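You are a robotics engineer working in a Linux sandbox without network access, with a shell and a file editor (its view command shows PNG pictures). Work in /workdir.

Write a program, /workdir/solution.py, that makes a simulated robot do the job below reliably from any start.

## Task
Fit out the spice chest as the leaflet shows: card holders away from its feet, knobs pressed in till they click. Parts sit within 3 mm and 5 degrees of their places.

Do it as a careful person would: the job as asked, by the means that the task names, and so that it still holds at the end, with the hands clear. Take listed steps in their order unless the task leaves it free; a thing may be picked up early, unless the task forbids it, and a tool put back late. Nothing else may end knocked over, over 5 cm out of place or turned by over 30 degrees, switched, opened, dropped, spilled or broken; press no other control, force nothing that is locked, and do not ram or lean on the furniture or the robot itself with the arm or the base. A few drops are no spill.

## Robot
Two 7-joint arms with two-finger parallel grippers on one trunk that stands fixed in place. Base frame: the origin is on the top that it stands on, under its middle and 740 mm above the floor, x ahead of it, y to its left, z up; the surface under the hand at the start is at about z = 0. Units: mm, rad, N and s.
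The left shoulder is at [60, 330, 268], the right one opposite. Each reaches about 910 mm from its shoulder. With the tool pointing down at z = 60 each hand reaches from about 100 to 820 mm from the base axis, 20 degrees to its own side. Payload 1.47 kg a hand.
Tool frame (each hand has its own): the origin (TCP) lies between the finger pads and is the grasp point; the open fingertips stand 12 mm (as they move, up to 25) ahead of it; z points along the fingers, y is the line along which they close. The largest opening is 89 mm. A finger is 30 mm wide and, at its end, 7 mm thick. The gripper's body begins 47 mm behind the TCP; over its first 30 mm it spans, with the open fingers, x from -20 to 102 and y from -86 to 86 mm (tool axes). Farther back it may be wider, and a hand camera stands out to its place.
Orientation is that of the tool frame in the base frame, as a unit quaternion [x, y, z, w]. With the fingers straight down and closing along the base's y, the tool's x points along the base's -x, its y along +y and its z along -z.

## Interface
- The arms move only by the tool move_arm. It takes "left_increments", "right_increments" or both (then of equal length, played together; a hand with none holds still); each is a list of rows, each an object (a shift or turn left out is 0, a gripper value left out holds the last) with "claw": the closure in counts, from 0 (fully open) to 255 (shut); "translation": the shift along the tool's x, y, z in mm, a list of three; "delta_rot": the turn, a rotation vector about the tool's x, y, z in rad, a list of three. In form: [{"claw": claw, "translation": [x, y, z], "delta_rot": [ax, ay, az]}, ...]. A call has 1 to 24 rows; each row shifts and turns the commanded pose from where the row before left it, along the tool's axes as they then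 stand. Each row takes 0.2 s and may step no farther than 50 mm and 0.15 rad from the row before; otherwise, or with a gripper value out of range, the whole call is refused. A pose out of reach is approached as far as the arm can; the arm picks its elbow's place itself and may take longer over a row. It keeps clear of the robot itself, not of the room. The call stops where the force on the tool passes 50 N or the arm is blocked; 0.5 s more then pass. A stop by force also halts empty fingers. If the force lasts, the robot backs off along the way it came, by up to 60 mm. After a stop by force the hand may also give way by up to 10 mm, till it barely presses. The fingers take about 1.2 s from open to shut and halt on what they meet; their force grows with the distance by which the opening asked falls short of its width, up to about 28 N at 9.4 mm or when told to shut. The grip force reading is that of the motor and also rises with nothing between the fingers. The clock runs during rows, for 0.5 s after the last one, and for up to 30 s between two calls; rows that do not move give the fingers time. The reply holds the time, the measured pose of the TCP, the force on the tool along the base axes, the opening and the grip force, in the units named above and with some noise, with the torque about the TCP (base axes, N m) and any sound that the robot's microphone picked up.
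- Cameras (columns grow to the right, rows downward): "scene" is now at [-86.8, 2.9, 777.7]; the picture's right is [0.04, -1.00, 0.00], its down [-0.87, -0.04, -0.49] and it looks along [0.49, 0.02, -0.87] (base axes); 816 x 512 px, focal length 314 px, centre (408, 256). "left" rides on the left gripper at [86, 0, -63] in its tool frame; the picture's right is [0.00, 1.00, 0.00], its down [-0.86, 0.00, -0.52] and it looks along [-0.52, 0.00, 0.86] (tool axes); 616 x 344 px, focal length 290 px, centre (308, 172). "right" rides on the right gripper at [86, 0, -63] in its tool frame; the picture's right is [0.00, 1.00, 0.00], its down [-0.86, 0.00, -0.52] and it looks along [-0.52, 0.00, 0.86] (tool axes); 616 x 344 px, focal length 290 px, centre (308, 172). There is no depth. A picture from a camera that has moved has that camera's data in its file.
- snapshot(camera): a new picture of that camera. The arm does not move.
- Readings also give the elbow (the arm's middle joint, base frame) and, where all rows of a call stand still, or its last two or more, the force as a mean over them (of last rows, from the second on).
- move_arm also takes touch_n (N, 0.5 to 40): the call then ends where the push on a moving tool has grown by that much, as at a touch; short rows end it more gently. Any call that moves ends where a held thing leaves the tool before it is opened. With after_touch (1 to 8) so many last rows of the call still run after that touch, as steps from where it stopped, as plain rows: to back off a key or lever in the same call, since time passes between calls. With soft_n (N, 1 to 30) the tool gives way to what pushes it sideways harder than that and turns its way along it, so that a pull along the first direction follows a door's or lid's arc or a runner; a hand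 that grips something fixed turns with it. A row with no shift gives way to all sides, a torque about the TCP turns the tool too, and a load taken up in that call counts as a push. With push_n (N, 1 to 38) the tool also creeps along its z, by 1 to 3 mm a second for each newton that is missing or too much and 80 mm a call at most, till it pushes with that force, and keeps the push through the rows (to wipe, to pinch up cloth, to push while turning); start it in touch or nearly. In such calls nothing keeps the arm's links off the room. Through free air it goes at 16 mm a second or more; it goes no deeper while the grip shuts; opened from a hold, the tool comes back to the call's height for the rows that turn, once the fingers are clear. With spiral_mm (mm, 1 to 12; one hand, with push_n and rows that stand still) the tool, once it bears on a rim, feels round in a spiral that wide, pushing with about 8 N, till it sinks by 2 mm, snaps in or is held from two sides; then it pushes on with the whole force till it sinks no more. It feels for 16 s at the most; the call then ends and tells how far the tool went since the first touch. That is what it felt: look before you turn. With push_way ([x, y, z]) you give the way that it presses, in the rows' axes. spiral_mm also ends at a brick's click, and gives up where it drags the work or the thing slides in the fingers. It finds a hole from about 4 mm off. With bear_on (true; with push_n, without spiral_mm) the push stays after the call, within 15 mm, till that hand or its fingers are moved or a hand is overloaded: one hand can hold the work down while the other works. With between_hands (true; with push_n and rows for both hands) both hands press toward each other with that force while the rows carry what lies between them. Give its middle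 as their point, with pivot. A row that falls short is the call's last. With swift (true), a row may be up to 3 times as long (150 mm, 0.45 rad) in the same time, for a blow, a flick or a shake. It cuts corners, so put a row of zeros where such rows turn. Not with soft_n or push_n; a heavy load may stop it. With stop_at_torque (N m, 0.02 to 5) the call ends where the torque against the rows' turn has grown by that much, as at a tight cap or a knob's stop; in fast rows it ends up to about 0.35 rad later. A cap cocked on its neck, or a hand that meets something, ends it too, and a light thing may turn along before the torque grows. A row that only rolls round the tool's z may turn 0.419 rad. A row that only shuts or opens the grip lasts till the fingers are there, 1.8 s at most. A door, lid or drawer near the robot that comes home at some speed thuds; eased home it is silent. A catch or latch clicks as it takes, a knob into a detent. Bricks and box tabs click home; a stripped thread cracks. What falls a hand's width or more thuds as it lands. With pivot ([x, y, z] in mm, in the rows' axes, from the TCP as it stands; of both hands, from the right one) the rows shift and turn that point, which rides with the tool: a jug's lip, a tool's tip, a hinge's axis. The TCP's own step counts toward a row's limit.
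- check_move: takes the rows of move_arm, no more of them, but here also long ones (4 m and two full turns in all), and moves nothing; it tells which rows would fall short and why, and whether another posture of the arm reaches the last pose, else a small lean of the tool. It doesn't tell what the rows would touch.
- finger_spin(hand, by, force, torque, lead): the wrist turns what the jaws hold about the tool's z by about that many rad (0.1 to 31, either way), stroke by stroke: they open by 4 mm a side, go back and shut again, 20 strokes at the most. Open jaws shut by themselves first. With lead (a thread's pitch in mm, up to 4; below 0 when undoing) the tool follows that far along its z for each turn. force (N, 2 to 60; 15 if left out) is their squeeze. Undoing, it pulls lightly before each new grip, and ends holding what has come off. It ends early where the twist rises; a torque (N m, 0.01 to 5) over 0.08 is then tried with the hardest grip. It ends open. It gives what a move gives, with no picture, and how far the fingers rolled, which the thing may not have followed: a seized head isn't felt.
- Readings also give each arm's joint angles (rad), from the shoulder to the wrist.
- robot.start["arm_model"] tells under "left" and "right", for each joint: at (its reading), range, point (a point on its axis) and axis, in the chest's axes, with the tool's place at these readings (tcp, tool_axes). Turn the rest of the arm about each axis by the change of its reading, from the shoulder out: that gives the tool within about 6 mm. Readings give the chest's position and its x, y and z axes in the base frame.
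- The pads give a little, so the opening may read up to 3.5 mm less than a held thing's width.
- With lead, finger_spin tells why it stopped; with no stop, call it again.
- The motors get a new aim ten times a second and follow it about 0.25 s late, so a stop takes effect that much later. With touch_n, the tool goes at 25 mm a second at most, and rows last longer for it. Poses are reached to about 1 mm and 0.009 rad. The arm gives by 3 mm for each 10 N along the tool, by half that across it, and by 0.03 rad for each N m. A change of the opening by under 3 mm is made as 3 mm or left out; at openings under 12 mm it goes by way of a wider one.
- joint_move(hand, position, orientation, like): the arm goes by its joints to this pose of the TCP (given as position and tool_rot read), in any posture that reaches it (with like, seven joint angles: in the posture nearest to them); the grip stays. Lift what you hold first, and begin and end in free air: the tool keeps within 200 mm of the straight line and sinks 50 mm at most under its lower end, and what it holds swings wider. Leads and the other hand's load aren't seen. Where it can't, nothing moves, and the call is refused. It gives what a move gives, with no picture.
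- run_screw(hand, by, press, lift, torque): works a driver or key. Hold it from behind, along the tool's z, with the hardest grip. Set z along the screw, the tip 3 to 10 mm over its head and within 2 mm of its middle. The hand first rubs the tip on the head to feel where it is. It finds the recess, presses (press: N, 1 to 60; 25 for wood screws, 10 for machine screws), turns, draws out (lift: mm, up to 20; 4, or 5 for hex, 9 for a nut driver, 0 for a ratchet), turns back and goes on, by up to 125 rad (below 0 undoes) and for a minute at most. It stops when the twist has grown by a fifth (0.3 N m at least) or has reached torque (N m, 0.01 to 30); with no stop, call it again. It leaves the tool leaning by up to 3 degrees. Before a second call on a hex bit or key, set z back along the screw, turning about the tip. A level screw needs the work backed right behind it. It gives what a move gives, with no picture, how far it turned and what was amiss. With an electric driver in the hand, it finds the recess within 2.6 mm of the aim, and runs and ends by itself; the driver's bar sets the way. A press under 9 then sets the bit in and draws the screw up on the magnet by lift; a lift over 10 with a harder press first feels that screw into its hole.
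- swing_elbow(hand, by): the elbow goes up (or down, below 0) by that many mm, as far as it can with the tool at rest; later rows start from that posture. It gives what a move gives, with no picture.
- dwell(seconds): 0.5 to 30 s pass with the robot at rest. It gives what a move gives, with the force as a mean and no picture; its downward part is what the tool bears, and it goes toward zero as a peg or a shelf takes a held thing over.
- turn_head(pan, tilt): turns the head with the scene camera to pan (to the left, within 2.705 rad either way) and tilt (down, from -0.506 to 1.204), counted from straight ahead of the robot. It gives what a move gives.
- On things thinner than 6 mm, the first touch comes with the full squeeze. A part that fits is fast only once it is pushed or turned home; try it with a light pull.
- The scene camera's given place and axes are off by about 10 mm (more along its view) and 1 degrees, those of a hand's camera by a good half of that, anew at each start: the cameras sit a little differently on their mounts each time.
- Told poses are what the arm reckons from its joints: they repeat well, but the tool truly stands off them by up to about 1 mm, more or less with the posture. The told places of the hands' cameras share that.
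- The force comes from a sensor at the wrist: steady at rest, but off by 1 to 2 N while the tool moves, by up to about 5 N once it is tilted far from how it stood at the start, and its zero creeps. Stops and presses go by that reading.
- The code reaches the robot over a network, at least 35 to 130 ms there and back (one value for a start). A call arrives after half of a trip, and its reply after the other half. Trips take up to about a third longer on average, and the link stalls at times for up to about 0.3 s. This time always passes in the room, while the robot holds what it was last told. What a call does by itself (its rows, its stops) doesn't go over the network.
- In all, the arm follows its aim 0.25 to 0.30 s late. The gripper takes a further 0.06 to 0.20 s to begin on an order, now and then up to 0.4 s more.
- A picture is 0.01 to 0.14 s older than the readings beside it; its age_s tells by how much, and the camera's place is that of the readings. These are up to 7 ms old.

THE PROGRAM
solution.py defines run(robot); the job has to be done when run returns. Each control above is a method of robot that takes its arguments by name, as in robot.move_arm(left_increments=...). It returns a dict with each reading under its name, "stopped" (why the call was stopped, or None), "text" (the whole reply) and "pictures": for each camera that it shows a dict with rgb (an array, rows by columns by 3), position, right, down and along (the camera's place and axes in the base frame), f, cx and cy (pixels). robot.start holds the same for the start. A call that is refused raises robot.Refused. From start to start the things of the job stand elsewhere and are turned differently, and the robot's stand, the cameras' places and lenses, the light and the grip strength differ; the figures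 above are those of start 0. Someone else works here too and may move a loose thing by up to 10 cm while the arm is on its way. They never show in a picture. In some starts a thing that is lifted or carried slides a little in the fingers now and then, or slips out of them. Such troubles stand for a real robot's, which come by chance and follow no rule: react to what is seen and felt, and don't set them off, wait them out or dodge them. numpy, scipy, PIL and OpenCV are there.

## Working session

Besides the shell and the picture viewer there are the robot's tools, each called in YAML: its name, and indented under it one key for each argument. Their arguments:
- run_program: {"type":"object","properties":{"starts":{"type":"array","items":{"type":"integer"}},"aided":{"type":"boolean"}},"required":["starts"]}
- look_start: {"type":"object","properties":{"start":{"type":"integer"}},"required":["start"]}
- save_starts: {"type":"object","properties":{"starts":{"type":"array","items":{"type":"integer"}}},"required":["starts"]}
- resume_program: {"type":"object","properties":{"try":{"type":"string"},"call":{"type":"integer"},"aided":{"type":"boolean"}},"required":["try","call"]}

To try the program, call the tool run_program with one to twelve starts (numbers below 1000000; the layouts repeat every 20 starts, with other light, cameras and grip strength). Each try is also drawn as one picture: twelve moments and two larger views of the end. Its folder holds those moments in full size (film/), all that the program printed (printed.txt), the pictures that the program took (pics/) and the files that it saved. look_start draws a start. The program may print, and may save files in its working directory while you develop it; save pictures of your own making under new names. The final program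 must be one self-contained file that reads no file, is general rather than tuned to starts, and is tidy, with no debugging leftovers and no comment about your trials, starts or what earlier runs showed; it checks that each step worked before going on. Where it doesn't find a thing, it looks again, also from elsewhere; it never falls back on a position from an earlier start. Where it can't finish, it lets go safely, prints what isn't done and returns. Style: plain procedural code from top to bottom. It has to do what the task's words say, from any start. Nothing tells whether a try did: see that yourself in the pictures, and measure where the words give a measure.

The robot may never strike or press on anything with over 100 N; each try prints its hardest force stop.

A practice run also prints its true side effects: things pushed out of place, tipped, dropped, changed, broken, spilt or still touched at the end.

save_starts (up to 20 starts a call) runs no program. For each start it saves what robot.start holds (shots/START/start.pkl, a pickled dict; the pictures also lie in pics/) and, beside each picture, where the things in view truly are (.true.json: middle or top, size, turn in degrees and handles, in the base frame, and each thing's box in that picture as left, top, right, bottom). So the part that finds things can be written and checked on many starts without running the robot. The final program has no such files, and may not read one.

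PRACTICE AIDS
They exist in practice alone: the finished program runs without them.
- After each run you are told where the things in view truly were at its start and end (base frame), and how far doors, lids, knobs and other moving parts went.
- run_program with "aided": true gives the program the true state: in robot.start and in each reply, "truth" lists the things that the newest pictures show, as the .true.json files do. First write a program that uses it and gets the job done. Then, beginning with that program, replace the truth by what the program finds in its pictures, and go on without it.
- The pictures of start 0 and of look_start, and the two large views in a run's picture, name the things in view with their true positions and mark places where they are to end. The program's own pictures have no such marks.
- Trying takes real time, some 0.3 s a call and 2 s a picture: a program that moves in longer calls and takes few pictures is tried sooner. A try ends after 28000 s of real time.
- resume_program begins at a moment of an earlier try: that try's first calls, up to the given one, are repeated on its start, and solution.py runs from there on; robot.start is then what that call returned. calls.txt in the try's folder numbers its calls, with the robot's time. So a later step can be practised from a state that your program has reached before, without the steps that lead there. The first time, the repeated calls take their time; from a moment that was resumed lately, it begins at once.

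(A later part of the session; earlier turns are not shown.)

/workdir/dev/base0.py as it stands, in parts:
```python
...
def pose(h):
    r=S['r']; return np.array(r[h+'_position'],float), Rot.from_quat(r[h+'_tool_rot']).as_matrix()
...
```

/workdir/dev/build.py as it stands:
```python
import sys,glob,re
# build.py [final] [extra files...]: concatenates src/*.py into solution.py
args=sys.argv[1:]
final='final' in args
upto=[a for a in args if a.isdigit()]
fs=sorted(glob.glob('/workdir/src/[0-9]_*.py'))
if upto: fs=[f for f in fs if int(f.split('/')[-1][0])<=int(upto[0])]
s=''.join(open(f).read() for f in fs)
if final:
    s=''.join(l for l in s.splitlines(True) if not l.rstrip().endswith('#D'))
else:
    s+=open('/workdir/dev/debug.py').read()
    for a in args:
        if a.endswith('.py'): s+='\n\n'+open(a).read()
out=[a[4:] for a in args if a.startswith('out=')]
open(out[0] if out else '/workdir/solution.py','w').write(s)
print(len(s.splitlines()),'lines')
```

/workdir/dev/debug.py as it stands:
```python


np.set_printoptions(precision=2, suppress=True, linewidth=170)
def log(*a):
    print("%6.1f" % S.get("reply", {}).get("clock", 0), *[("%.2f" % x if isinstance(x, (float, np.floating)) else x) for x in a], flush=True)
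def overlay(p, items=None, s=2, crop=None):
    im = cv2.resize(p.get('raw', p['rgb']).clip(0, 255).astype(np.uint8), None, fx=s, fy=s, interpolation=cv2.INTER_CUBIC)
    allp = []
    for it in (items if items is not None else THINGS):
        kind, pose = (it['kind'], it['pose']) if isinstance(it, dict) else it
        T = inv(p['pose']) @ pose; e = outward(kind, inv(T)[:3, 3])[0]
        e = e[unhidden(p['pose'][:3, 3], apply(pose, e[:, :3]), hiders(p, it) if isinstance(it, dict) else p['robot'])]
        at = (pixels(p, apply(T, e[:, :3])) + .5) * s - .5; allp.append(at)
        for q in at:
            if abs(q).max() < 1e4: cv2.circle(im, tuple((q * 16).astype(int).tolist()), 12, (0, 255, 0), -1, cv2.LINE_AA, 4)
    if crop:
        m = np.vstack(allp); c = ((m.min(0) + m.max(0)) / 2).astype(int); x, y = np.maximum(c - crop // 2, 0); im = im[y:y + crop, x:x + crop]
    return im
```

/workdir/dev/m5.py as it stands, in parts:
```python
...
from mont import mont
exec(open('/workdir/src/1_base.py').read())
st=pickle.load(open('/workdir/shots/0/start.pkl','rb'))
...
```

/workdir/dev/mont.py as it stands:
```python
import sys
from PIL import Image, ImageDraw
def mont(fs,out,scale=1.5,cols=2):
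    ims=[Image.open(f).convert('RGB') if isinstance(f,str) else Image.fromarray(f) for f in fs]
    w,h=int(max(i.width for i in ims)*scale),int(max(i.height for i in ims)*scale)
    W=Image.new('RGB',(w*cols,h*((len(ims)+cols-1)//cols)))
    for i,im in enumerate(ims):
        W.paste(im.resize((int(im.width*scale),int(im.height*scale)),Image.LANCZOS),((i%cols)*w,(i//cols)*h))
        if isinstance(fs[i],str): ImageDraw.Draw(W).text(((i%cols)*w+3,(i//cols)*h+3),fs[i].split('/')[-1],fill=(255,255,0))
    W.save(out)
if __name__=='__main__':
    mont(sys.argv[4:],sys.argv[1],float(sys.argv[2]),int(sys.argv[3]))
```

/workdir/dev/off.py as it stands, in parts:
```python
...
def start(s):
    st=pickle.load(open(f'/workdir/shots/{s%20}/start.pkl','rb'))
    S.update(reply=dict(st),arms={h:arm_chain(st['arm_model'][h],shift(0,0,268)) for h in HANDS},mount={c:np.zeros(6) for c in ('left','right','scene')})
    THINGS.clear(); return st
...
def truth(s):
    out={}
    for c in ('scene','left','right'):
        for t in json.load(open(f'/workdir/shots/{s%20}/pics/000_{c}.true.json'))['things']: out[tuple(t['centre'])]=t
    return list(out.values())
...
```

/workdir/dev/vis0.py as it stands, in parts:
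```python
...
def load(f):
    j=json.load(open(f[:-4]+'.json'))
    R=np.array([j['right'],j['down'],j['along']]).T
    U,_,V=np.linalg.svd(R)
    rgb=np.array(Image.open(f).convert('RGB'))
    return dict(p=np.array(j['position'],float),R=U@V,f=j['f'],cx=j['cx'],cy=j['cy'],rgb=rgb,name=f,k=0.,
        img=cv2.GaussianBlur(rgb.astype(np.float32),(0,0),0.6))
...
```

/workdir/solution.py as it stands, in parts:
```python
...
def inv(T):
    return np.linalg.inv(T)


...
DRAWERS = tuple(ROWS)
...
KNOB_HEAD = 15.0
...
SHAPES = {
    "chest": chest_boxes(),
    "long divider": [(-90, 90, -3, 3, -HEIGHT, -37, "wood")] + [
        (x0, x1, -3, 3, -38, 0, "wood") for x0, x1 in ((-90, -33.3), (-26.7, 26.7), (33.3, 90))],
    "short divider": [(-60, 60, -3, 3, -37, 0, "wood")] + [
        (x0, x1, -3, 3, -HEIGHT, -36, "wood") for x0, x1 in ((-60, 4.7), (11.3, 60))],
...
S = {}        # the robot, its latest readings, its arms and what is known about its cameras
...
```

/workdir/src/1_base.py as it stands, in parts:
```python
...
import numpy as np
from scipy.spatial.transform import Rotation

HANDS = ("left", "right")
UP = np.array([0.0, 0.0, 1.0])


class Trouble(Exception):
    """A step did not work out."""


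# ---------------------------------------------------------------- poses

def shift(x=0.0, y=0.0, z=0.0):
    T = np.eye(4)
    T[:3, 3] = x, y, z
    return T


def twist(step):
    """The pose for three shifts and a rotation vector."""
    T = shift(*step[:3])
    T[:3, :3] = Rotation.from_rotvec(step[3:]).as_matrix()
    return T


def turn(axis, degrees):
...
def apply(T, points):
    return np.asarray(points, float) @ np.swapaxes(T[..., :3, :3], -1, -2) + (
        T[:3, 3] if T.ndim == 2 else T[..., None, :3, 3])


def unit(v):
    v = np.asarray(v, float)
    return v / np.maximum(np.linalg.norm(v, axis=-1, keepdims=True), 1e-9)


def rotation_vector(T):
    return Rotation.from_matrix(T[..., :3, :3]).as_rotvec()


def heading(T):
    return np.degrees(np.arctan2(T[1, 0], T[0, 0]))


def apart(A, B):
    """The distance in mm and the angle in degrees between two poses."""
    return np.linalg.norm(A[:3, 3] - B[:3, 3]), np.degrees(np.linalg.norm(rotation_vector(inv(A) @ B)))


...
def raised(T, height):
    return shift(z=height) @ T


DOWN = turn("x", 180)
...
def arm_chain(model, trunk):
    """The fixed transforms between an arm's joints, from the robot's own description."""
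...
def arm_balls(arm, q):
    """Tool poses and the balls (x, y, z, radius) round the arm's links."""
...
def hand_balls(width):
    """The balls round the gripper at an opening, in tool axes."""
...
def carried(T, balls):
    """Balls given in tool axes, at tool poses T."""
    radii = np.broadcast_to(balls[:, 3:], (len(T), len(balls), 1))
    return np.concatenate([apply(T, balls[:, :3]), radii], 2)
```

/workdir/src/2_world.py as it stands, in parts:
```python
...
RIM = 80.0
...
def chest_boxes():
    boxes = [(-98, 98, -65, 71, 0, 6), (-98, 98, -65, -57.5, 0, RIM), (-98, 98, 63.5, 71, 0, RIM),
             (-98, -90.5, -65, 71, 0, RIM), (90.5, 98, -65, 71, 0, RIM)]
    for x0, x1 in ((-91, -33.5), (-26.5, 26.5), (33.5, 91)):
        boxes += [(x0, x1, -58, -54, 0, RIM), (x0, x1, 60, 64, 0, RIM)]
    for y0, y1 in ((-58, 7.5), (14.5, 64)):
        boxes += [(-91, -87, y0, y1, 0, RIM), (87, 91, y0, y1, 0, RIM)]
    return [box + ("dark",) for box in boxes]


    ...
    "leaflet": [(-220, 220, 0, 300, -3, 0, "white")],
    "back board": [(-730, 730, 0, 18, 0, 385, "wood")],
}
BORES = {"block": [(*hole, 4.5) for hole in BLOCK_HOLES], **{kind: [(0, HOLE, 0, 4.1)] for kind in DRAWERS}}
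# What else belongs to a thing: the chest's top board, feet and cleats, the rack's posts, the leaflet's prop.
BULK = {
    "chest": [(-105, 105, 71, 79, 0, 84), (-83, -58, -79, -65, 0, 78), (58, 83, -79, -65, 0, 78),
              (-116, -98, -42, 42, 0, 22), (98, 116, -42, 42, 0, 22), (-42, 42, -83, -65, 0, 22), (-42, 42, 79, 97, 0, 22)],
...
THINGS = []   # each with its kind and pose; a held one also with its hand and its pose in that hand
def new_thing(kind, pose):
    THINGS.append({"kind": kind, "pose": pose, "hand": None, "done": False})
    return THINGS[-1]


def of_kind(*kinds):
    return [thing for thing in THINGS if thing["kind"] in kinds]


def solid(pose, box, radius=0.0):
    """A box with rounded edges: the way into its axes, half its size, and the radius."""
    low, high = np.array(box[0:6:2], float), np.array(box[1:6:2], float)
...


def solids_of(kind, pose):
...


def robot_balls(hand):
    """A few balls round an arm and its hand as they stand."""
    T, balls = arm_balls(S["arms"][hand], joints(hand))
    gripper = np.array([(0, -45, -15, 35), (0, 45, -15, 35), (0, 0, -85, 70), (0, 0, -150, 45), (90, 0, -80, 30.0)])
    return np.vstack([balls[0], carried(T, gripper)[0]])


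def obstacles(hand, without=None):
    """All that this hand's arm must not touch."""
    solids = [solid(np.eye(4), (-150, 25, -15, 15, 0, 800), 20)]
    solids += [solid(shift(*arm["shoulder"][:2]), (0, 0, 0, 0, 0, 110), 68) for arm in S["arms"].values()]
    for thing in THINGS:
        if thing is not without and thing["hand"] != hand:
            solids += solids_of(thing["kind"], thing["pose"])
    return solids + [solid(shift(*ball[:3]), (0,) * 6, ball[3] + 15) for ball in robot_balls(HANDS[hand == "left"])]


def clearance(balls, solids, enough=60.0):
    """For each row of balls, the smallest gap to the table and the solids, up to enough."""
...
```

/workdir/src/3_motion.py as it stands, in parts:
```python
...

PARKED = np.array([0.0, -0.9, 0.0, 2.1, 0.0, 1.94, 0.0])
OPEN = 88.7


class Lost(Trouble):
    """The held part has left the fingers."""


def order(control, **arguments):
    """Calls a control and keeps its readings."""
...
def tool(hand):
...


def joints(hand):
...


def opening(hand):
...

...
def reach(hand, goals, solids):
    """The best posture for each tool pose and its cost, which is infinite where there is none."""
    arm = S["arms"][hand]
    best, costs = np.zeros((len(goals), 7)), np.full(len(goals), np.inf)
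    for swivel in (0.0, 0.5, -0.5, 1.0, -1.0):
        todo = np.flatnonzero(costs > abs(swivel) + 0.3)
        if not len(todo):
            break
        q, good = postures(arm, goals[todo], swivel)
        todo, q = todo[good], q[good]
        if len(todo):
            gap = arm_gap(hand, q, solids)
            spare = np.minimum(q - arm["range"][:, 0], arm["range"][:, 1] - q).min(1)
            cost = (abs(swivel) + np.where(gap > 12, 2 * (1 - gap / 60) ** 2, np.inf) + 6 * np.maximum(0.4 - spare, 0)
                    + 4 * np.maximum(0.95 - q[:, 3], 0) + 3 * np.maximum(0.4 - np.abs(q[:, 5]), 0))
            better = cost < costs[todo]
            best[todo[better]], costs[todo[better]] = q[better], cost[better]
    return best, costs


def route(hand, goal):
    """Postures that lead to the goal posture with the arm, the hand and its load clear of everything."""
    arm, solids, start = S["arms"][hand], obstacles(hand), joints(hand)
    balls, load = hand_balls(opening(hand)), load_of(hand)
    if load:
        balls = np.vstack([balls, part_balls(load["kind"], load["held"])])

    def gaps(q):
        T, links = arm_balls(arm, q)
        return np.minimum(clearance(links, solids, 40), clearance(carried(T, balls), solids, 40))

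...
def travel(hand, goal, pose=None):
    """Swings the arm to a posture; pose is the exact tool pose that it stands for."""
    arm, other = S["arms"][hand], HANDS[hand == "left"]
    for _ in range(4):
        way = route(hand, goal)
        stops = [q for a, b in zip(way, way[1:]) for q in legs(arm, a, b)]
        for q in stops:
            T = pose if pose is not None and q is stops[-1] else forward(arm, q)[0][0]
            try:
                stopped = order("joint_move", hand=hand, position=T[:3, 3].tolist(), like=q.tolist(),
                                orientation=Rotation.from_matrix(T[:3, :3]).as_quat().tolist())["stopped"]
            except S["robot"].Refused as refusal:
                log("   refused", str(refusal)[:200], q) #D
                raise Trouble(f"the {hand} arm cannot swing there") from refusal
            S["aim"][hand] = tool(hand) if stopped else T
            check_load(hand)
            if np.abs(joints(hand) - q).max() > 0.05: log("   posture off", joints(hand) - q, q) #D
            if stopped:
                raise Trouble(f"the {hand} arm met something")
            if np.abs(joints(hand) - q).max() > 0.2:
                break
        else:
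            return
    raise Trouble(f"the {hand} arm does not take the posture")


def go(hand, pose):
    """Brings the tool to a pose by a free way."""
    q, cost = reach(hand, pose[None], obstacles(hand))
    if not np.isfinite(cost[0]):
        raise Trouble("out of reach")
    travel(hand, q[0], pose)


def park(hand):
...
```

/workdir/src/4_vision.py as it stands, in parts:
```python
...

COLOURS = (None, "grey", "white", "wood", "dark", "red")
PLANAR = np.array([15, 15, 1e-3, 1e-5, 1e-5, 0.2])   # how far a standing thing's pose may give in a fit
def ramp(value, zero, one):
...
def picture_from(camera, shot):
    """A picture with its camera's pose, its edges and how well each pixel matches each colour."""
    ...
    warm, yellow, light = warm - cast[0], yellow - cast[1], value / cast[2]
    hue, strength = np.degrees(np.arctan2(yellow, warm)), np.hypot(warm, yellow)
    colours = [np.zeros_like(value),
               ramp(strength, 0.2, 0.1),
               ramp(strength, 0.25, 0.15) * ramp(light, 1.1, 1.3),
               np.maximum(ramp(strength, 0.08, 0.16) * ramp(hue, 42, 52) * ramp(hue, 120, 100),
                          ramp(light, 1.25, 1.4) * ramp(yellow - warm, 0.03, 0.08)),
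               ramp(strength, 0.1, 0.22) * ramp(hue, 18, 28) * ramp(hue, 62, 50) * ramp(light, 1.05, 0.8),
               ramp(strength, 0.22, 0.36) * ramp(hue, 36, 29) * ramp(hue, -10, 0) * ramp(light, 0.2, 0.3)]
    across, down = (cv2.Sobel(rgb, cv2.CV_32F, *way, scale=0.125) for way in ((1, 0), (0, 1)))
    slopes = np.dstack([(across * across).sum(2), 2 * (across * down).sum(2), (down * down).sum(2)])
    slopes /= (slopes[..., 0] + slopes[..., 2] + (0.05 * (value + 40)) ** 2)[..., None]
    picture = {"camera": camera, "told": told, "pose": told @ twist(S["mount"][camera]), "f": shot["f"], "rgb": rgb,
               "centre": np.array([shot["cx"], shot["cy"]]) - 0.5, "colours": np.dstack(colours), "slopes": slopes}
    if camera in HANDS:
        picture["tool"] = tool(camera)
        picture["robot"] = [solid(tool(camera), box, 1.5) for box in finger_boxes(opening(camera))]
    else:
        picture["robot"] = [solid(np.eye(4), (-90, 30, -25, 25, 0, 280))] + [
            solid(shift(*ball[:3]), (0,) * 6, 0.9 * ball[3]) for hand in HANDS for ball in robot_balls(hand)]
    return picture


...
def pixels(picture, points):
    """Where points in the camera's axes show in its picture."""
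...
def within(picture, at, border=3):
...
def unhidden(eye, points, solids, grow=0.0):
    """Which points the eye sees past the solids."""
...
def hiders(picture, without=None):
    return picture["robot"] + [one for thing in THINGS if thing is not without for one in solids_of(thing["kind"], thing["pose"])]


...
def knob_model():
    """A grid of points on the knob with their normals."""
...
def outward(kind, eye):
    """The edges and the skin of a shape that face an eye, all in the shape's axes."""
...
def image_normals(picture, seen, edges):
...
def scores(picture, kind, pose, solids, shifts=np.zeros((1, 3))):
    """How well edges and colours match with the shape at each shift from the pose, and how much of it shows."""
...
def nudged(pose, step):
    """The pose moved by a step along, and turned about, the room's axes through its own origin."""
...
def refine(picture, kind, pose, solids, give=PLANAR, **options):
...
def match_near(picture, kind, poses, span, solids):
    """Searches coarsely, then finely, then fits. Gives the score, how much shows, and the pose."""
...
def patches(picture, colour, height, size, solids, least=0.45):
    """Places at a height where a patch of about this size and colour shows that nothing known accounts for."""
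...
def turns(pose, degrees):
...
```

View /workdir/pics/a.png

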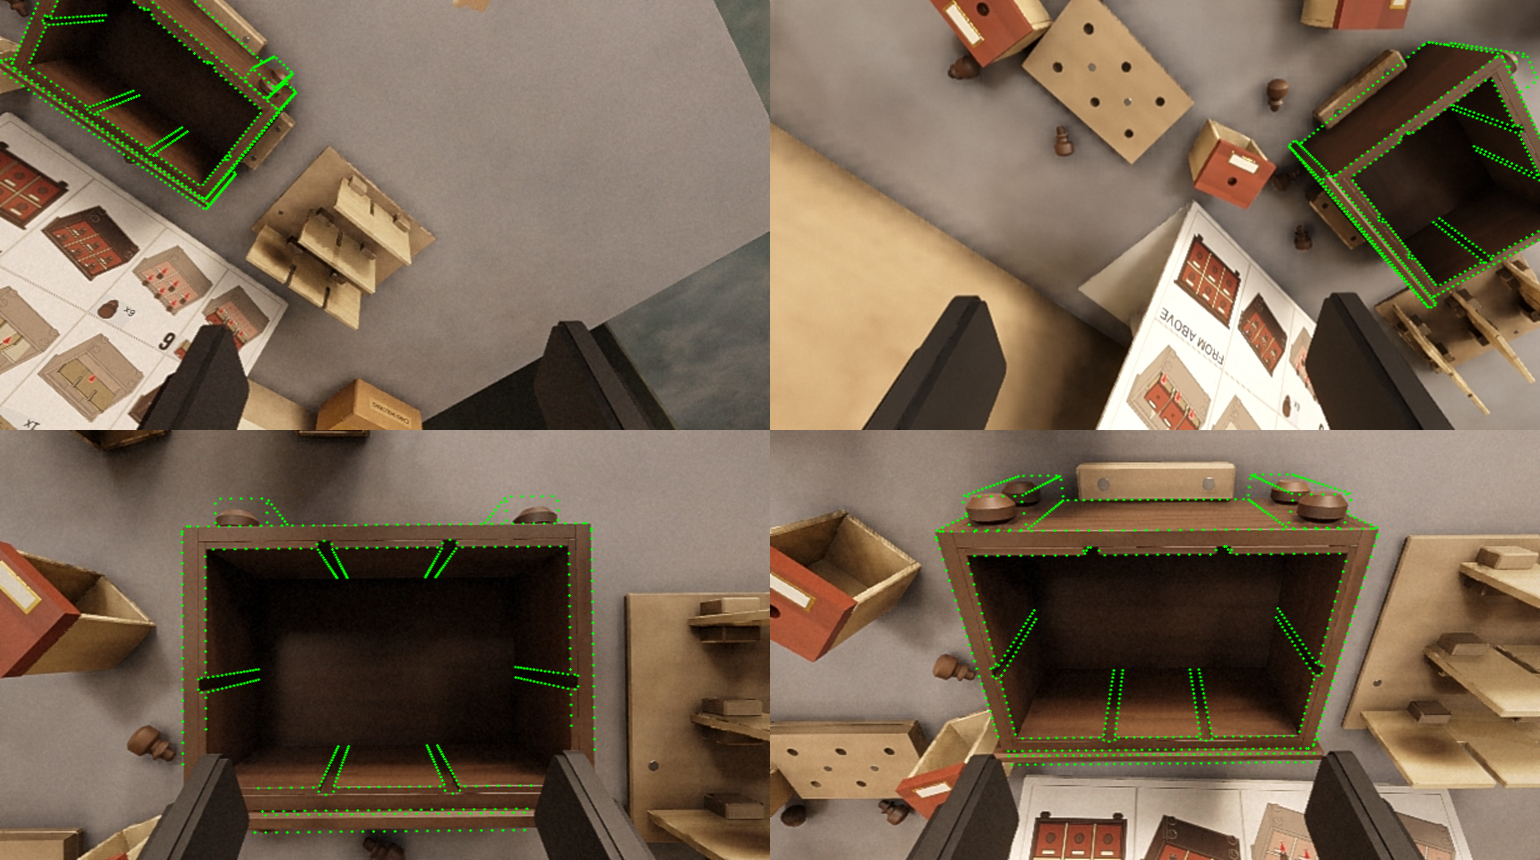

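```bash
cd /workdir && cat dev/dims.py; cat dev/t3.py | head -40
```

```text
from scipy.optimize import least_squares
def dims(items, mirror=(0,), widths=(3,2,1.5), pose_give=PLANAR, mount_give=1.0, nuis=0.3, lv_give=1.5):
    """items: (picture, kind, pose, solids, group). Fits level offsets of each kind."""
    kinds=sorted({i[1] for i in items}); groups=sorted({i[4] for i in items}); cams=sorted({i[0]['camera'] for i in items})
    pics=[]; [pics.append(i[0]) for i in items if not any(i[0] is p for p in pics)]
    lv=[]
    for k in kinds:
        for ax in range(3):
            vals={b[2*ax+j] for b in SHAPES[k] for j in (0,1)}
            if ax in mirror and k!='short divider' or (ax==1 and 'divider' in k): vals={abs(v) for v in vals}; lv+=[(k,ax,v,True) for v in sorted(vals)]
            else: lv+=[(k,ax,v,False) for v in sorted(vals)]
        if k in BORES: lv+=[(k,3,0,False),(k,4,0,False)]
    give=np.r_[[lv_give]*len(lv),np.tile(pose_give,len(groups)),np.tile(np.array([1,1,1,.005,.005,.005])*mount_give,len(cams)),np.tile(np.array([1,1,1,.004,.004,.004])*nuis,len(pics)),0.3]
    n0=len(lv); n1=n0+6*len(groups); n2=n1+6*len(cams)
    x=np.zeros(len(give))
    def seen(it,x):
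        p,k,pose,so,g=it; gi=groups.index(g); ci=cams.index(p['camera']); pi=[p is q for q in pics].index(True)
        return inv(p['pose']@twist(x[n1+6*ci:n1+6*ci+6])@twist(x[n2+6*pi:n2+6*pi+6]))@nudged(pose,x[n0+6*gi:n0+6*gi+6])
    def basis(k,e):
        B=np.zeros((len(e),3,len(lv)))
        for j,(kk,ax,v,m) in enumerate(lv):
            if kk!=k: continue
            if ax>2:
                ring=(np.abs(e[:,3:]).max(1)<.999)|(np.min([np.hypot(e[:,0]-b[0],e[:,1]-b[1]) for b in BORES[k]],0)<5)
                if ax==3: B[ring,1,j]=1
                else: B[ring,0,j]=e[ring,4]; B[ring,1,j]=-e[ring,3]
                continue
            if m: s=np.abs(np.abs(e[:,ax])-v)<2e-3; B[s,ax,j]=np.sign(e[s,ax])
            else: B[np.abs(e[:,ax]-v)<2e-3,ax,j]=1
        return B
    for w in widths:
        obs=[]
        for it in items:
            p,k,pose,so,g=it; T=seen(it,x); e=outward(k,inv(T)[:3,3])[0]; B=basis(k,e); e2=e.copy(); e2[:,:3]+=B@x[:n0]
            at,n=image_normals(p,T,e2); sh=within(p,at)&unhidden(p['pose'][:3,3],apply(p['pose']@T,e2[:,:3]),so)
            if not sh.any(): continue
            e,B,at,n=e[sh],B[sh],at[sh],n[sh]; off,f=edge_near(p,at,n,w)
            q=at+off[:,None]*n; v=sample(p['rgb'],np.stack([q+1.5*n,q-1.5*n],1)).mean(2); c=(v[:,0]-v[:,1])/(v.sum(1)+1)
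            obs.append((it,e[f],B[f],n[f],((at*n).sum(1)+off)[f],c[f]))
        def res(y): return np.concatenate([(pixels(it[0],apply(seen(it,y),e[:,:3]+B@y[:n0]))*n).sum(1)-wh-y[-1]*c for it,e,B,n,wh,c in obs])
        r=res(x); J=np.column_stack([(res(x+1e-3*d)-r)*1e3 for d in np.diag(give)]); st=np.zeros(len(x))
        for _ in range(10):
            W=4/(1+((r+J@st)/(.2*w))**2); H=J.T@(W[:,None]*J)+np.eye(len(x)); st=-np.linalg.solve(H,J.T@(W*r)+x/give)
        x=x+st*give
    sd=np.sqrt(np.diag(np.linalg.inv(H)))*give
    for j,l in enumerate(lv):
        info=np.sqrt(1/H[j,j])*lv_give
        if info<0.5: print(l[0],'xyzHR'[l[1]],l[2],'-> %.2f (+-%.2f, %.2f)'%(l[2]+x[j],sd[j],info))
    print('bias',x[-1],'median miss',np.median(np.abs(r+J@st)),'mount',x[n1:n2]*np.tile([1,1,1,100,100,100],len(cams)))
    print('nuisance rms',np.sqrt((x[n2:-1].reshape(-1,6)**2).mean(0))*[1,1,1,1000,1000,1000])
    for gi,g in enumerate(groups): print(g,x[n0+6*gi:n0+6*gi+6]*[1,1,1,57.3,57.3,57.3])
    return x
exec(open('/workdir/dev/off.py').read())
pal=np.array([[0,0,0],[90,90,90],[255,255,255],[255,220,0],[0,90,255],[255,0,0]])
ims=[]
for s,f in ((0,'runs/008_start0/pics/005_scene.png'),(10,'runs/008_start10/pics/005_scene.png'),(6,'runs/008_start6/pics/005_scene.png'),(0,'runs/005_start0/pics/024_left.png'),(0,'runs/005_start0/pics/029_right.png'),(3,'shots/3/pics/000_left.png')):
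    start(s); p=pic(f,parked=1); im=(p['colours']@pal).clip(0,255).astype(np.uint8); ims.append(im[60:404,100:716] if 'scene' in f else im)
mont(ims,'pics/a.png',.9,3)
```

```bash
cd /workdir && cat > dev/t4.py <<'E'
exec(open('/workdir/dev/off.py').read())
st=start(0)
for q in ([0,-0.9,0,1.7,0,2.0,0],[0,-0.8,0,1.5,0,2.1,0],[0,-0.7,0,1.4,0,2.1,0],[0,-0.8,0,1.3,0,2.2,0]):
    T,b=arm_balls(S['arms']['left'],np.array(q)); print(q,T[0,:3,3],T[0,:3,2],'elbow',b[0,10,:3],'wrist',b[0,20,:3])
for s in range(20):
    st=start(s); print(s,tool('left')[:3,3],tool('right')[:3,3],st['head pan, tilt'],[(t['name'][:5],t['yaw']) for t in truth(s) if 'divider' in t['name'] or 'chest' in t['name']])
print(inv(tool('left'))@picture_from('left',st['pictures']['left'])['told'])
E
python3 dev/t4.py
```

```text
[0, -0.9, 0, 1.7, 0, 2.0, 0] [209.1  330.13 578.44] [ 0.33 -0.   -0.94] elbow [-136.92  305.01  491.33] wrist [ 54.79 385.   785.5 ]
[0, -0.8, 0, 1.5, 0, 2.1, 0] [202.05 330.13 614.65] [ 0.33 -0.   -0.94] elbow [-113.64  305.01  509.87] wrist [ 47.74 385.   821.71]
[0, -0.7, 0, 1.4, 0, 2.1, 0] [227.06 330.13 630.78] [ 0.33 -0.   -0.94] elbow [-88.62 305.01 526.  ] wrist [ 72.76 385.   837.84]
[0, -0.8, 0, 1.3, 0, 2.2, 0] [156.78 330.13 656.94] [ 0.43 -0.   -0.9 ] elbow [-113.64  305.01  509.87] wrist [-17.43 384.99 847.56]
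0 [473.9 403.4 371.4] [383.2 -82.5 295. ] [0.04, 1.059] [('long ', -135.0), ('short', -135.0), ('short', -135.0), ('spice', -135.0)]
1 [484.1 301.8 305.6] [381.4 -89.  346.6] [-0.005, 1.04] [('long ', -135.0), ('short', -135.0), ('short', -135.0), ('spice', -135.0)]
2 [376.1 269.6 303.1] [386.6 -60.2 302.2] [0.021, 1.049] [('long ', 0.0), ('short', 0.0), ('short', 0.0)]
3 [406.1 291.3 289.8] [452.8 -95.9 276.3] [0.089, 1.04] [('long ', 0.0), ('short', 0.0), ('short', 0.0)]
4 [446.  240.8 312.2] [ 364.6 -143.1  323.5] [0.03, 1.031] [('long ', -135.0), ('short', -135.0), ('short', -135.0), ('spice', -135.0)]
5 [335.5 201.4 346.9] [ 327.1 -330.8  357.1] [0.112, 1.072] [('long ', -135.0), ('short', -135.0), ('short', -135.0), ('spice', -135.0)]
6 [341.6 489.6 376. ] [390.6  25.1 371.2] [0.466, 1.131] [('long ', -90.0), ('short', -90.0), ('spice', -90.0)]
7 [396.  238.6 269.5] [ 434.  -330.6  270.3] [0.035, 1.114] [('long ', 0.0), ('short', 0.0), ('short', 0.0)]
8 [328.3 213.1 352.7] [379.7 -96.4 312.8] [0.112, 1.059] [('long ', -135.0), ('short', -135.0), ('short', -135.0), ('spice', -135.0)]
9 [478.6 417.7 323.9] [317.4 -39.8 370.8] [0.115, 1.058] [('long ', -135.0), ('short', -135.0), ('short', -135.0), ('spice', -135.0)]
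10 [502.7 345.1 283.4] [ 433.8 -330.4  283.4] [-0.028, 1.072] [('long ', 0.0), ('short', 0.0), ('short', 0.0), ('spice', 0.0)]
11 [467.8 254.5 285.5] [ 348.8 -177.7  327.6] [0.084, 1.03] [('long ', 0.0), ('short', 0.0), ('short', 0.0)]
12 [387.8 331.7 323.7] [319.6 -28.3 368.5] [0.192, 1.058] [('long ', -135.0), ('short', -135.0), ('short', -135.0), ('spice', -135.0)]
13 [467.5 323.9 313.2] [388.1 -52.9 288.7] [0.08, 1.038] [('long ', -135.0), ('short', -135.0), ('short', -135.0), ('spice', -135.0)]
14 [418.  199.5 340.1] [ 438.8 -145.7  282.3] [0.021, 0.998] [('long ', -135.0), ('short', -135.0), ('short', -135.0), ('spice', -135.0)]
15 [398.3 236.2 338.3] [382.3 -85.9 337.3] [0.122, 1.018] [('long ', -135.0), ('short', -135.0), ('short', -135.0), ('spice', -135.0)]
16 [367.7 281.3 338.6] [389.9 -29.5 320.5] [-0.059, 1.084] [('long ', 0.0), ('short', 0.0), ('short', 0.0)]
17 [363.2 286.3 342.1] [ 549.7 -330.2  342.7] [0.192, 1.038] [('long ', 0.0), ('short', 0.0), ('short', 0.0)]
18 [406.4 220.8 283.1] [453.1 -92.3 272.5] [0.161, 1.035] [('long ', -135.0), ('short', -135.0), ('short', -135.0), ('spice', -135.0)]
19 [425.8 427.1 318.2] [462.   30.3 306.4] [0.031, 1.061] [('long ', -135.0), ('short', -135.0), ('short', -135.0), ('spice', -135.0)]
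[[ -0.    -0.86  -0.52  87.5 ]
 [  1.    -0.    -0.     0.2 ]
 [ -0.    -0.52   0.86 -62.2 ]
 [  0.     0.     0.     1.  ]]
```

```bash
cd /workdir && python3 - <<'E'
import re
p='src/2_world.py'; s=open(p).read()
s=s.replace('''    for y0, y1 in ((-58, 7.5), (14.5, 64)):
        boxes += [(-91, -87, y0, y1, 0, RIM), (87, 91, y0, y1, 0, RIM)]
''','''    for y0, y1 in ((-58, 7.5), (14.5, 64)):
        boxes += [(-91, -87, y0, y1, 0, RIM), (87, 91, y0, y1, 0, RIM)]
    boxes.append((-105, 105, 70.9, 79, 0, 84))
''')
s=s.replace('''"chest": [(-105, 105, 71, 79, 0, 84), (-83,''','''"chest": [(-83,''')
s=s.replace("the chest's top board, feet and cleats","the chest's feet and cleats")
s=s.replace('''    "back board": [(-730, 730, 0, 18, 0, 385, "wood")],
''','''    "back board": [(-730, 730, 0, 18, 0, 385, "wood")],
    "clutter": [(-55, 55, -55, 55, 0, 100, "other")],
''')
s=s.replace('''def robot_balls(hand):
    """A few balls round an arm and its hand as they stand."""
    T, balls = arm_balls(S["arms"][hand], joints(hand))''','''def robot_balls(hand, q):
    """A few balls round an arm and its hand."""
    T, balls = arm_balls(S["arms"][hand], q)''')
s=s.replace('''def obstacles(hand, without=None):
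    """All that this hand's arm must not touch."""
''','''def obstacles(hand, without=None, other=PARKED):
    """All that this hand's arm must not touch, with the other arm in the given posture."""
''')
s=s.replace('''    return solids + [solid(shift(*ball[:3]), (0,) * 6, ball[3] + 15) for ball in robot_balls(HANDS[hand == "left"])]''','''    return solids + [solid(shift(*ball[:3]), (0,) * 6, ball[3] + 15) for ball in robot_balls(OTHER[hand], other)]''')
open(p,'w').write(s)
p='src/1_base.py'; s=open(p).read()
s=s.replace('''HANDS = ("left", "right")
''','''HANDS = ("left", "right")
OTHER = {"left": "right", "right": "left"}
PARKED = np.array([0.0, -0.8, 0.0, 1.5, 0.0, 2.1, 0.0])
OPEN = 88.7
''')
s=s.replace('''    """A step did not work out."""
''','''    """A step did not work out."""


class Lost(Trouble):
    """The held part has left the fingers."""
''')
open(p,'w').write(s)
p='src/3_motion.py'; s=open(p).read()
s=s.replace('''PARKED = np.array([0.0, -0.9, 0.0, 2.1, 0.0, 1.94, 0.0])
OPEN = 88.7


class Lost(Trouble):
    """The held part has left the fingers."""


''','')
s=s.replace('S["arms"][hand], obstacles(hand), joints(hand)','S["arms"][hand], obstacles(hand, other=joints(OTHER[hand])), joints(hand)')
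s=s.replace('''    arm, other = S["arms"][hand], HANDS[hand == "left"]
''','''    arm = S["arms"][hand]
''')
s=s.replace('''    """Brings the tool to a pose by a free way."""
    q, cost = reach(hand, pose[None], obstacles(hand))
    if not np.isfinite(cost[0]):
        raise Trouble("out of reach")
''','''    """Brings the tool to a pose by a free way, with the other arm parked."""
    q, cost = reach(hand, pose[None], obstacles(hand))
    if not np.isfinite(cost[0]):
        raise Trouble("out of reach")
    park(OTHER[hand])
''')
open(p,'w').write(s)
p='src/4_vision.py'; s=open(p).read()
s=s.replace('for ball in robot_balls(hand)]','for ball in robot_balls(hand, joints(hand))]')
s=s.replace('COLOURS = (None, "grey", "white", "wood", "dark", "red")','COLOURS = (None, "grey", "white", "wood", "dark", "red", "other")')
s=s.replace('''ramp(hue, -10, 0) * ramp(light, 0.2, 0.3)]''','''ramp(hue, -10, 0) * ramp(light, 0.2, 0.3),
               np.maximum(ramp(strength, 0.15, 0.25), ramp(light, 1.3, 1.45))]''')
s=s.replace('''    return picture["robot"] + [one for thing in THINGS if thing is not without for one in solids_of(thing["kind"], thing["pose"])]''','''    return picture["robot"] + [one for thing in THINGS if thing is not without and thing["kind"] != "clutter"
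                               for one in solids_of(thing["kind"], thing["pose"])]''')
open(p,'w').write(s)
E
python3 - <<'E'
import json,glob
for s in range(20):
    for c in ('scene','left','right'):
        for t in json.load(open(f'/workdir/shots/{s}/pics/000_{c}.true.json'))['things']:
            if 'knob' in t['name'] and t['tilt']!=76 and c=='scene': print(s,t['centre'],t['tilt'],t['foot_top_z'])
            if 'drawer' in t['name'] and t['tilt']!=0: print(s,t)
E
```

```text
4 [290.0, -126.0, 8.0] 79 [-6.0, 23.0]
6 [416.0, -17.0, 25.0] 0 [10.0, 40.0]
```

```bash
cd /workdir && cat > src/5_finding.py <<'E'


# ---------------------------------------------------------------- finding things

FIXTURES = ("chest", "leaflet", "back board", "rack", "block")
HEAD_VIEWS = ((0.0, 1.0), (0.6, 1.0), (-0.6, 1.0), (0.0, 0.7))
LOOSE = np.array([6, 6, 4, 0.02, 0.02, 0.05])   # how far a pose may give where the camera is in doubt
SURE = 0.62                                     # the least score of a true match
MIDDLE = {"knob": (0, 0, KNOB_HEAD), "long divider": (0, 0, -37), "short divider": (0, 0, -37),
          "deep drawer": (0, 0, 0), "shallow drawer": (0, 0, 0)}


def middle_of(thing):
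    return apply(thing["pose"], MIDDLE[thing["kind"]])


def lowest(kind, pose):
    """The height of a part's lowest point."""
    if kind == "knob":
        return apply(pose, knob_model()[0].reshape(-1, 3))[:, 2].min()
    return min(apply(pose, list(itertools.product(box[0:2], box[2:4], box[4:6])))[:, 2].min() for box in SHAPES[kind])


def resting(kind, tipped):
    """The pose of a part that lies so tipped on the bench, with its middle over the origin."""
    pose = tipped @ inv(shift(*MIDDLE[kind]))
    return raised(pose, -lowest(kind, pose))


def view_of(point, distance, hands=HANDS, earlier=(), without=None, across=None):
    """Takes a hand picture of a point, from another side than the earlier ones and, if asked, across a direction."""
    leans = [(0, 0), (20, 0), (-20, 0), (0, 20), (0, -20), (45, 0), (-40, 0), (0, 40), (0, -40)]
    options = []
    for hand in hands:
        eye = S["eye"][hand] @ twist(S["mount"][hand])
        poses = np.array([turn("z", yaw) @ turn("y", pitch) @ turn("x", roll) @ DOWN
                          for yaw in range(0, 360, 30) for pitch, roll in leans])
        poses[:, :3, 3] = point - apply(poses @ eye, [[0, 0, distance]])[:, 0]
        cameras, solids = poses @ eye, obstacles(hand)
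        q, cost = reach(hand, poses, solids)
        cost[clearance(carried(poses, hand_balls(opening(hand))), solids) < 25] = np.inf
        cost += 6 * np.maximum(cameras[:, 2, 2] + 0.8, 0) + 0.15 * np.abs(q - joints(hand)).max(1) - 2 * (1 + poses[:, 2, 2]) * -1
        for picture in earlier:
            cost += 4 * np.exp(-np.linalg.norm(rotation_vector(inv(picture["pose"]) @ cameras), axis=1) ** 2)
        if across is not None:
            cost += 3 * np.abs(unit(cameras[:, :2, 2]) @ across[:2])
        around = point + 12 * np.array([[1, 0, 0], [-1, 0, 0], [0, 1, 0], [0, -1, 0]])
        screens = hiders({"robot": []}, without)
        for k in np.argsort(cost)[:30]:
            hidden = 1 - unhidden(cameras[k, :3, 3], around, screens).mean()
            options.append((cost[k] + 4 * hidden, hand, q[k], poses[k]))
    for cost, hand, q, pose in sorted(options, key=lambda option: option[0])[:4]:
        if np.isfinite(cost):
            try:
                park(OTHER[hand])
                travel(hand, q, pose)
                return look(hand)
            except Trouble as trouble: 
                log("   view failed:", trouble) #D
                continue
    raise Trouble("no view of that place")


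def head_view(pan, tilt):
    for hand in HANDS:
        park(hand)
    order("turn_head", pan=pan, tilt=tilt)
    return look("scene")


def near(places, point, distance):
    return [place for place in places if np.linalg.norm(place[:2] - point[:2]) < distance]


def find_fixture(picture, kind):
    """Looks for the chest, or for one of the things that stand round it. Gives score, share shown and pose."""
    solids = hiders(picture)
    if kind == "chest":
        places = near(patches(picture, "dark", 60, 130, solids), np.zeros(2), 750)[:3]
        guesses = [(turns(shift(*place[:2]), range(0, 180, 10)), 36) for place in places]
    elif kind == "leaflet":
        chest = of_kind("chest")[0]["pose"]
        places = near(patches(picture, "white", 130, 200, solids, 0.25), chest[:3, 3], 550)[:2]
        facing = [turn("z", heading(chest) + 180 * (apply(inv(chest), place)[1] < 0)) for place in places]
        guesses = [(turns(shift(*place[:2]) @ way @ shift(y=-70) @ turn("x", 62), range(-15, 16, 5)), 110)
                   for place, way in zip(places, facing)]
    elif kind == "back board":
        chest = of_kind("chest")[0]["pose"]
        beyond = [apply(inv(chest), leaflet["pose"][:3, 3])[1] for leaflet in of_kind("leaflet")]
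        guesses = [([chest @ turn("z", 180 * (y < 0)) @ shift(y=abs(y) + 250)], 50) for y in beyond]
    else:
        chest = of_kind("chest")[0]["pose"]
        kind, height, size = ("full rack", 30, 120) if kind == "rack" else (kind, 18, 70)
        places = near(patches(picture, "wood", height, size, solids), chest[:3, 3], 500)[:8]
        guesses = [(turns(shift(*place[:2]), heading(chest) + np.array([0, 90])), 0.45 * size) for place in places]
    matches = [match_near(picture, kind, poses, span, solids) for poses, span in guesses]
    return max(matches, key=lambda match: match[0], default=(0.0, 0.0, None))


def note_fixtures(picture):
    for kind in FIXTURES:
        if not of_kind(kind) and (kind == "chest" or of_kind("chest")):
            score, shown, pose = find_fixture(picture, kind)
            log("fixture", kind, score, shown, None if pose is None else (pose[:3, 3], round(heading(pose), 1))) #D
            if score > (0.5 if kind in ("leaflet", "back board") else SURE + 0.05):
                new_thing(kind, pose)
                for y in RACK_SLOTS * (kind == "rack"):
                    new_thing("long divider", pose @ shift(0, y, RIM))


def along_sight(picture, place, height):
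    """The point at a height that shows where the place does."""
    eye = picture["pose"][:3, 3]
    return eye + (place - eye) * (eye[2] - height) / (eye[2] - place[2])


def recognise(picture, kinds, place, span, solids):
    """The best match for a part of these kinds on the line of sight to a place: score, share shown, pose, kind."""
    best = (0.0, 0.0, None, None)
    for kind in kinds:
        rest = resting(kind, turn("y", 76) if kind == "knob" else np.eye(4))
        spot = shift(*along_sight(picture, place, apply(rest, MIDDLE[kind])[2])[:2])
        rounds = [[spot @ turn("z", yaw) @ rest for yaw in range(first, first + 180, 12)] for first in (0, 180)]
        for block in of_kind("block") * (kind == "knob"):
            rounds += [[block["pose"] @ shift(*hole)] for hole in BLOCK_HOLES
                       if near([apply(block["pose"], hole)], along_sight(picture, place, 32), span + 6)]
        for poses in rounds:
            match = match_near(picture, kind, poses, span if len(poses) > 1 else 4, solids) + (kind,)
            best = max(best, match, key=lambda match: match[0])
    return best


def note_parts(picture, kinds):
    """Adds the parts of these kinds that the picture shows and that are not known yet."""
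    colour, height, size = ("dark", 10, 18) if "knob" in kinds else ("red", 70, 45)
    for place in near(patches(picture, colour, height, size, hiders(picture), 0.35), of_kind("chest")[0]["pose"][:3, 3], 650)[:14]:
        solids = hiders(picture)
        if unhidden(picture["pose"][:3, 3], place[None], solids)[0]:
            score, shown, pose, kind = recognise(picture, kinds, place, 0.3 * size, solids)
            log("   part?", kind, score, shown, place, None if pose is None else (pose[:3, 3], round(heading(pose)))) #D
            if score > SURE - 0.05:
                new_thing(kind, pose)


def note_clutter(picture):
    """Takes whatever else is big and stands near the work for an obstacle."""
    THINGS[:] = [thing for thing in THINGS if thing["kind"] != "clutter"]
    for place in near(patches(picture, "other", 50, 70, hiders(picture), 0.6), of_kind("chest")[0]["pose"][:3, 3], 750):
        new_thing("clutter", shift(*place[:2]))


def correct_camera(camera, pictures, poses, free):
    """Finds how a camera really sits on its mount, from where the chest seemed to be in its pictures."""
    chest, views = of_kind("chest")[0], []
    for picture, pose in zip(pictures, poses):
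        edges = outward("chest", apply(inv(pose), picture["pose"][:3, 3]))[0]
        at, normals = image_normals(picture, inv(picture["pose"]) @ pose, edges)
        shows = within(picture, at)
        views.append((picture, edges[shows, :3], at[shows], normals[shows]))
    give = np.r_[np.array([5, 5, 6, 0.012, 0.012, 0.012]) * (1 if camera in HANDS else 1.8), free]

    def misses(x):
        mount, pose = twist(x[:6] * give[:6]), nudged(chest["pose"], x[6:] * give[6:])
        return np.concatenate([x] + [
            0.3 * ((pixels(picture, apply(inv(picture["told"] @ mount) @ pose, points)) - at) * normals).sum(1)
            for picture, points, at, normals in views])

    x = least_squares(misses, np.zeros(12), method="lm").x
    log("camera", camera, x[:6] * give[:6] * [1, 1, 1, 100, 100, 100], "chest", x[6:] * give[6:] * [1, 1, 1, 57, 57, 57], "rms", np.sqrt((misses(x)[12:] ** 2).mean()) / 0.3) #D
    S["mount"][camera], chest["pose"] = x[:6] * give[:6], nudged(chest["pose"], x[6:] * give[6:])


def calibrate(hand, first):
    """Looks at the chest from several sides. The first hand to do so also tells at which end its feet are."""
    chest, pictures, matches = of_kind("chest")[0], [], []
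    flips = [np.eye(4), shift(y=6) @ turn("z", 180)][:1 + first]
    for distance in (300, 250, 250, 250, 300, 330):
        if len(matches) < 4:
            picture = view_of(apply(chest["pose"], [0, 0, 60]), distance, [hand], pictures, chest)
            pictures.append(picture)
            solids, found = hiders(picture, chest), []
            for flip in flips:
                pose = match_near(picture, "chest", [chest["pose"] @ flip], 24, solids)[2]
                pose = refine(picture, "chest", pose, solids, 2 * LOOSE, widths=(6, 4, 2.5, 1.5, 1.5))[0]
                found.append((scores(picture, "chest", pose, solids)[0][0], pose))
            log("   chest view", hand, [round(f[0], 3) for f in found]) #D
            if max(score for score, _ in found) > SURE:
                matches.append((picture, found))
    if len(matches) < 2:
        raise Trouble(f"the {hand} hand's camera does not show the chest")
    way = int(np.argmax(np.sum([[score for score, _ in found] for _, found in matches], 0)))
    chest["pose"] = chest["pose"] @ flips[way]
    correct_camera(hand, [picture for picture, _ in matches], [found[way][1] for _, found in matches],
                   PLANAR if first else PLANAR / 25)


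def survey():
    """Finds the chest and all round it, and learns how the cameras sit."""
    pictures = []
    for pan, tilt in HEAD_VIEWS:
        if len(of_kind(*FIXTURES)) < len(FIXTURES):
            pictures.append(head_view(pan, tilt))
            note_fixtures(pictures[-1])
    if not of_kind("chest"):
        raise Trouble("no chest in sight")
    chest = of_kind("chest")[0]
    for k, hand in enumerate(sorted(HANDS, key=lambda hand: apart(chest["pose"], shift(*S["arms"][hand]["shoulder"]))[0])):
        calibrate(hand, k == 0)
    picture = head_view(*HEAD_VIEWS[0])
    pose = match_near(picture, "chest", [chest["pose"]], 30, hiders(picture, chest))[2]
    correct_camera("scene", [picture], [pose], PLANAR / 100)
    THINGS[:] = [chest]
    for picture in [picture] + pictures:
        picture["pose"] = picture["told"] @ twist(S["mount"]["scene"])
        note_fixtures(picture)
    note_parts(pictures[0], DRAWERS)
    note_clutter(pictures[0])
E
sed -i 's/^from scipy.spatial.transform import Rotation/from scipy.optimize import least_squares\nfrom scipy.spatial.transform import Rotation/' src/1_base.py
sed -i 's/ - 2 \* (1 + poses\[:, 2, 2\]) \* -1/ + 2 * (1 + poses[:, 2, 2])/; s/except Trouble as trouble: $/except Trouble as trouble:/' src/5_finding.py
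cat > dev/x2.py <<'E'
def wake(robot):
    S.update(robot=robot, reply=robot.start, mount={camera: np.zeros(6) for camera in HANDS + ("scene",)},
             arms={hand: arm_chain(robot.start["arm_model"][hand], shift(z=268)) for hand in HANDS})
    S["aim"] = {hand: tool(hand) for hand in HANDS}
    S["eye"] = {hand: inv(tool(hand)) @ picture_from(hand, robot.start["pictures"][hand])["told"] for hand in HANDS}
import pickle
_look=look; SNAPS=[]
def look(camera):
    p=_look(camera)
    SNAPS.append({'cam':camera,'reply':{k:v for k,v in S['reply'].items() if k not in('pictures','text','truth','arm_model')},'things':[dict(t) for t in THINGS],'mount':dict(S['mount']),'eye':S['eye']})
    pickle.dump(SNAPS,open('snaps.pkl','wb'))
    return p
def run(robot):
    wake(robot); survey()
    rack=of_kind('rack')[0]; ps=[]
    for k in range(2): ps.append(view_of(apply(rack['pose'],[0,0,40]),250,earlier=ps,across=rack['pose'][:3,0]))
    for t in of_kind(*DRAWERS): view_of(middle_of(t),170,without=t)
    p=head_view(0,1.0); note_parts(p,('knob',))
    for t in of_kind('knob')[:3]: view_of(middle_of(t),150,without=t)
    head_view(0,1.0)
E
python3 dev/build.py dev/x2.py
```

```text
1055 lines
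```

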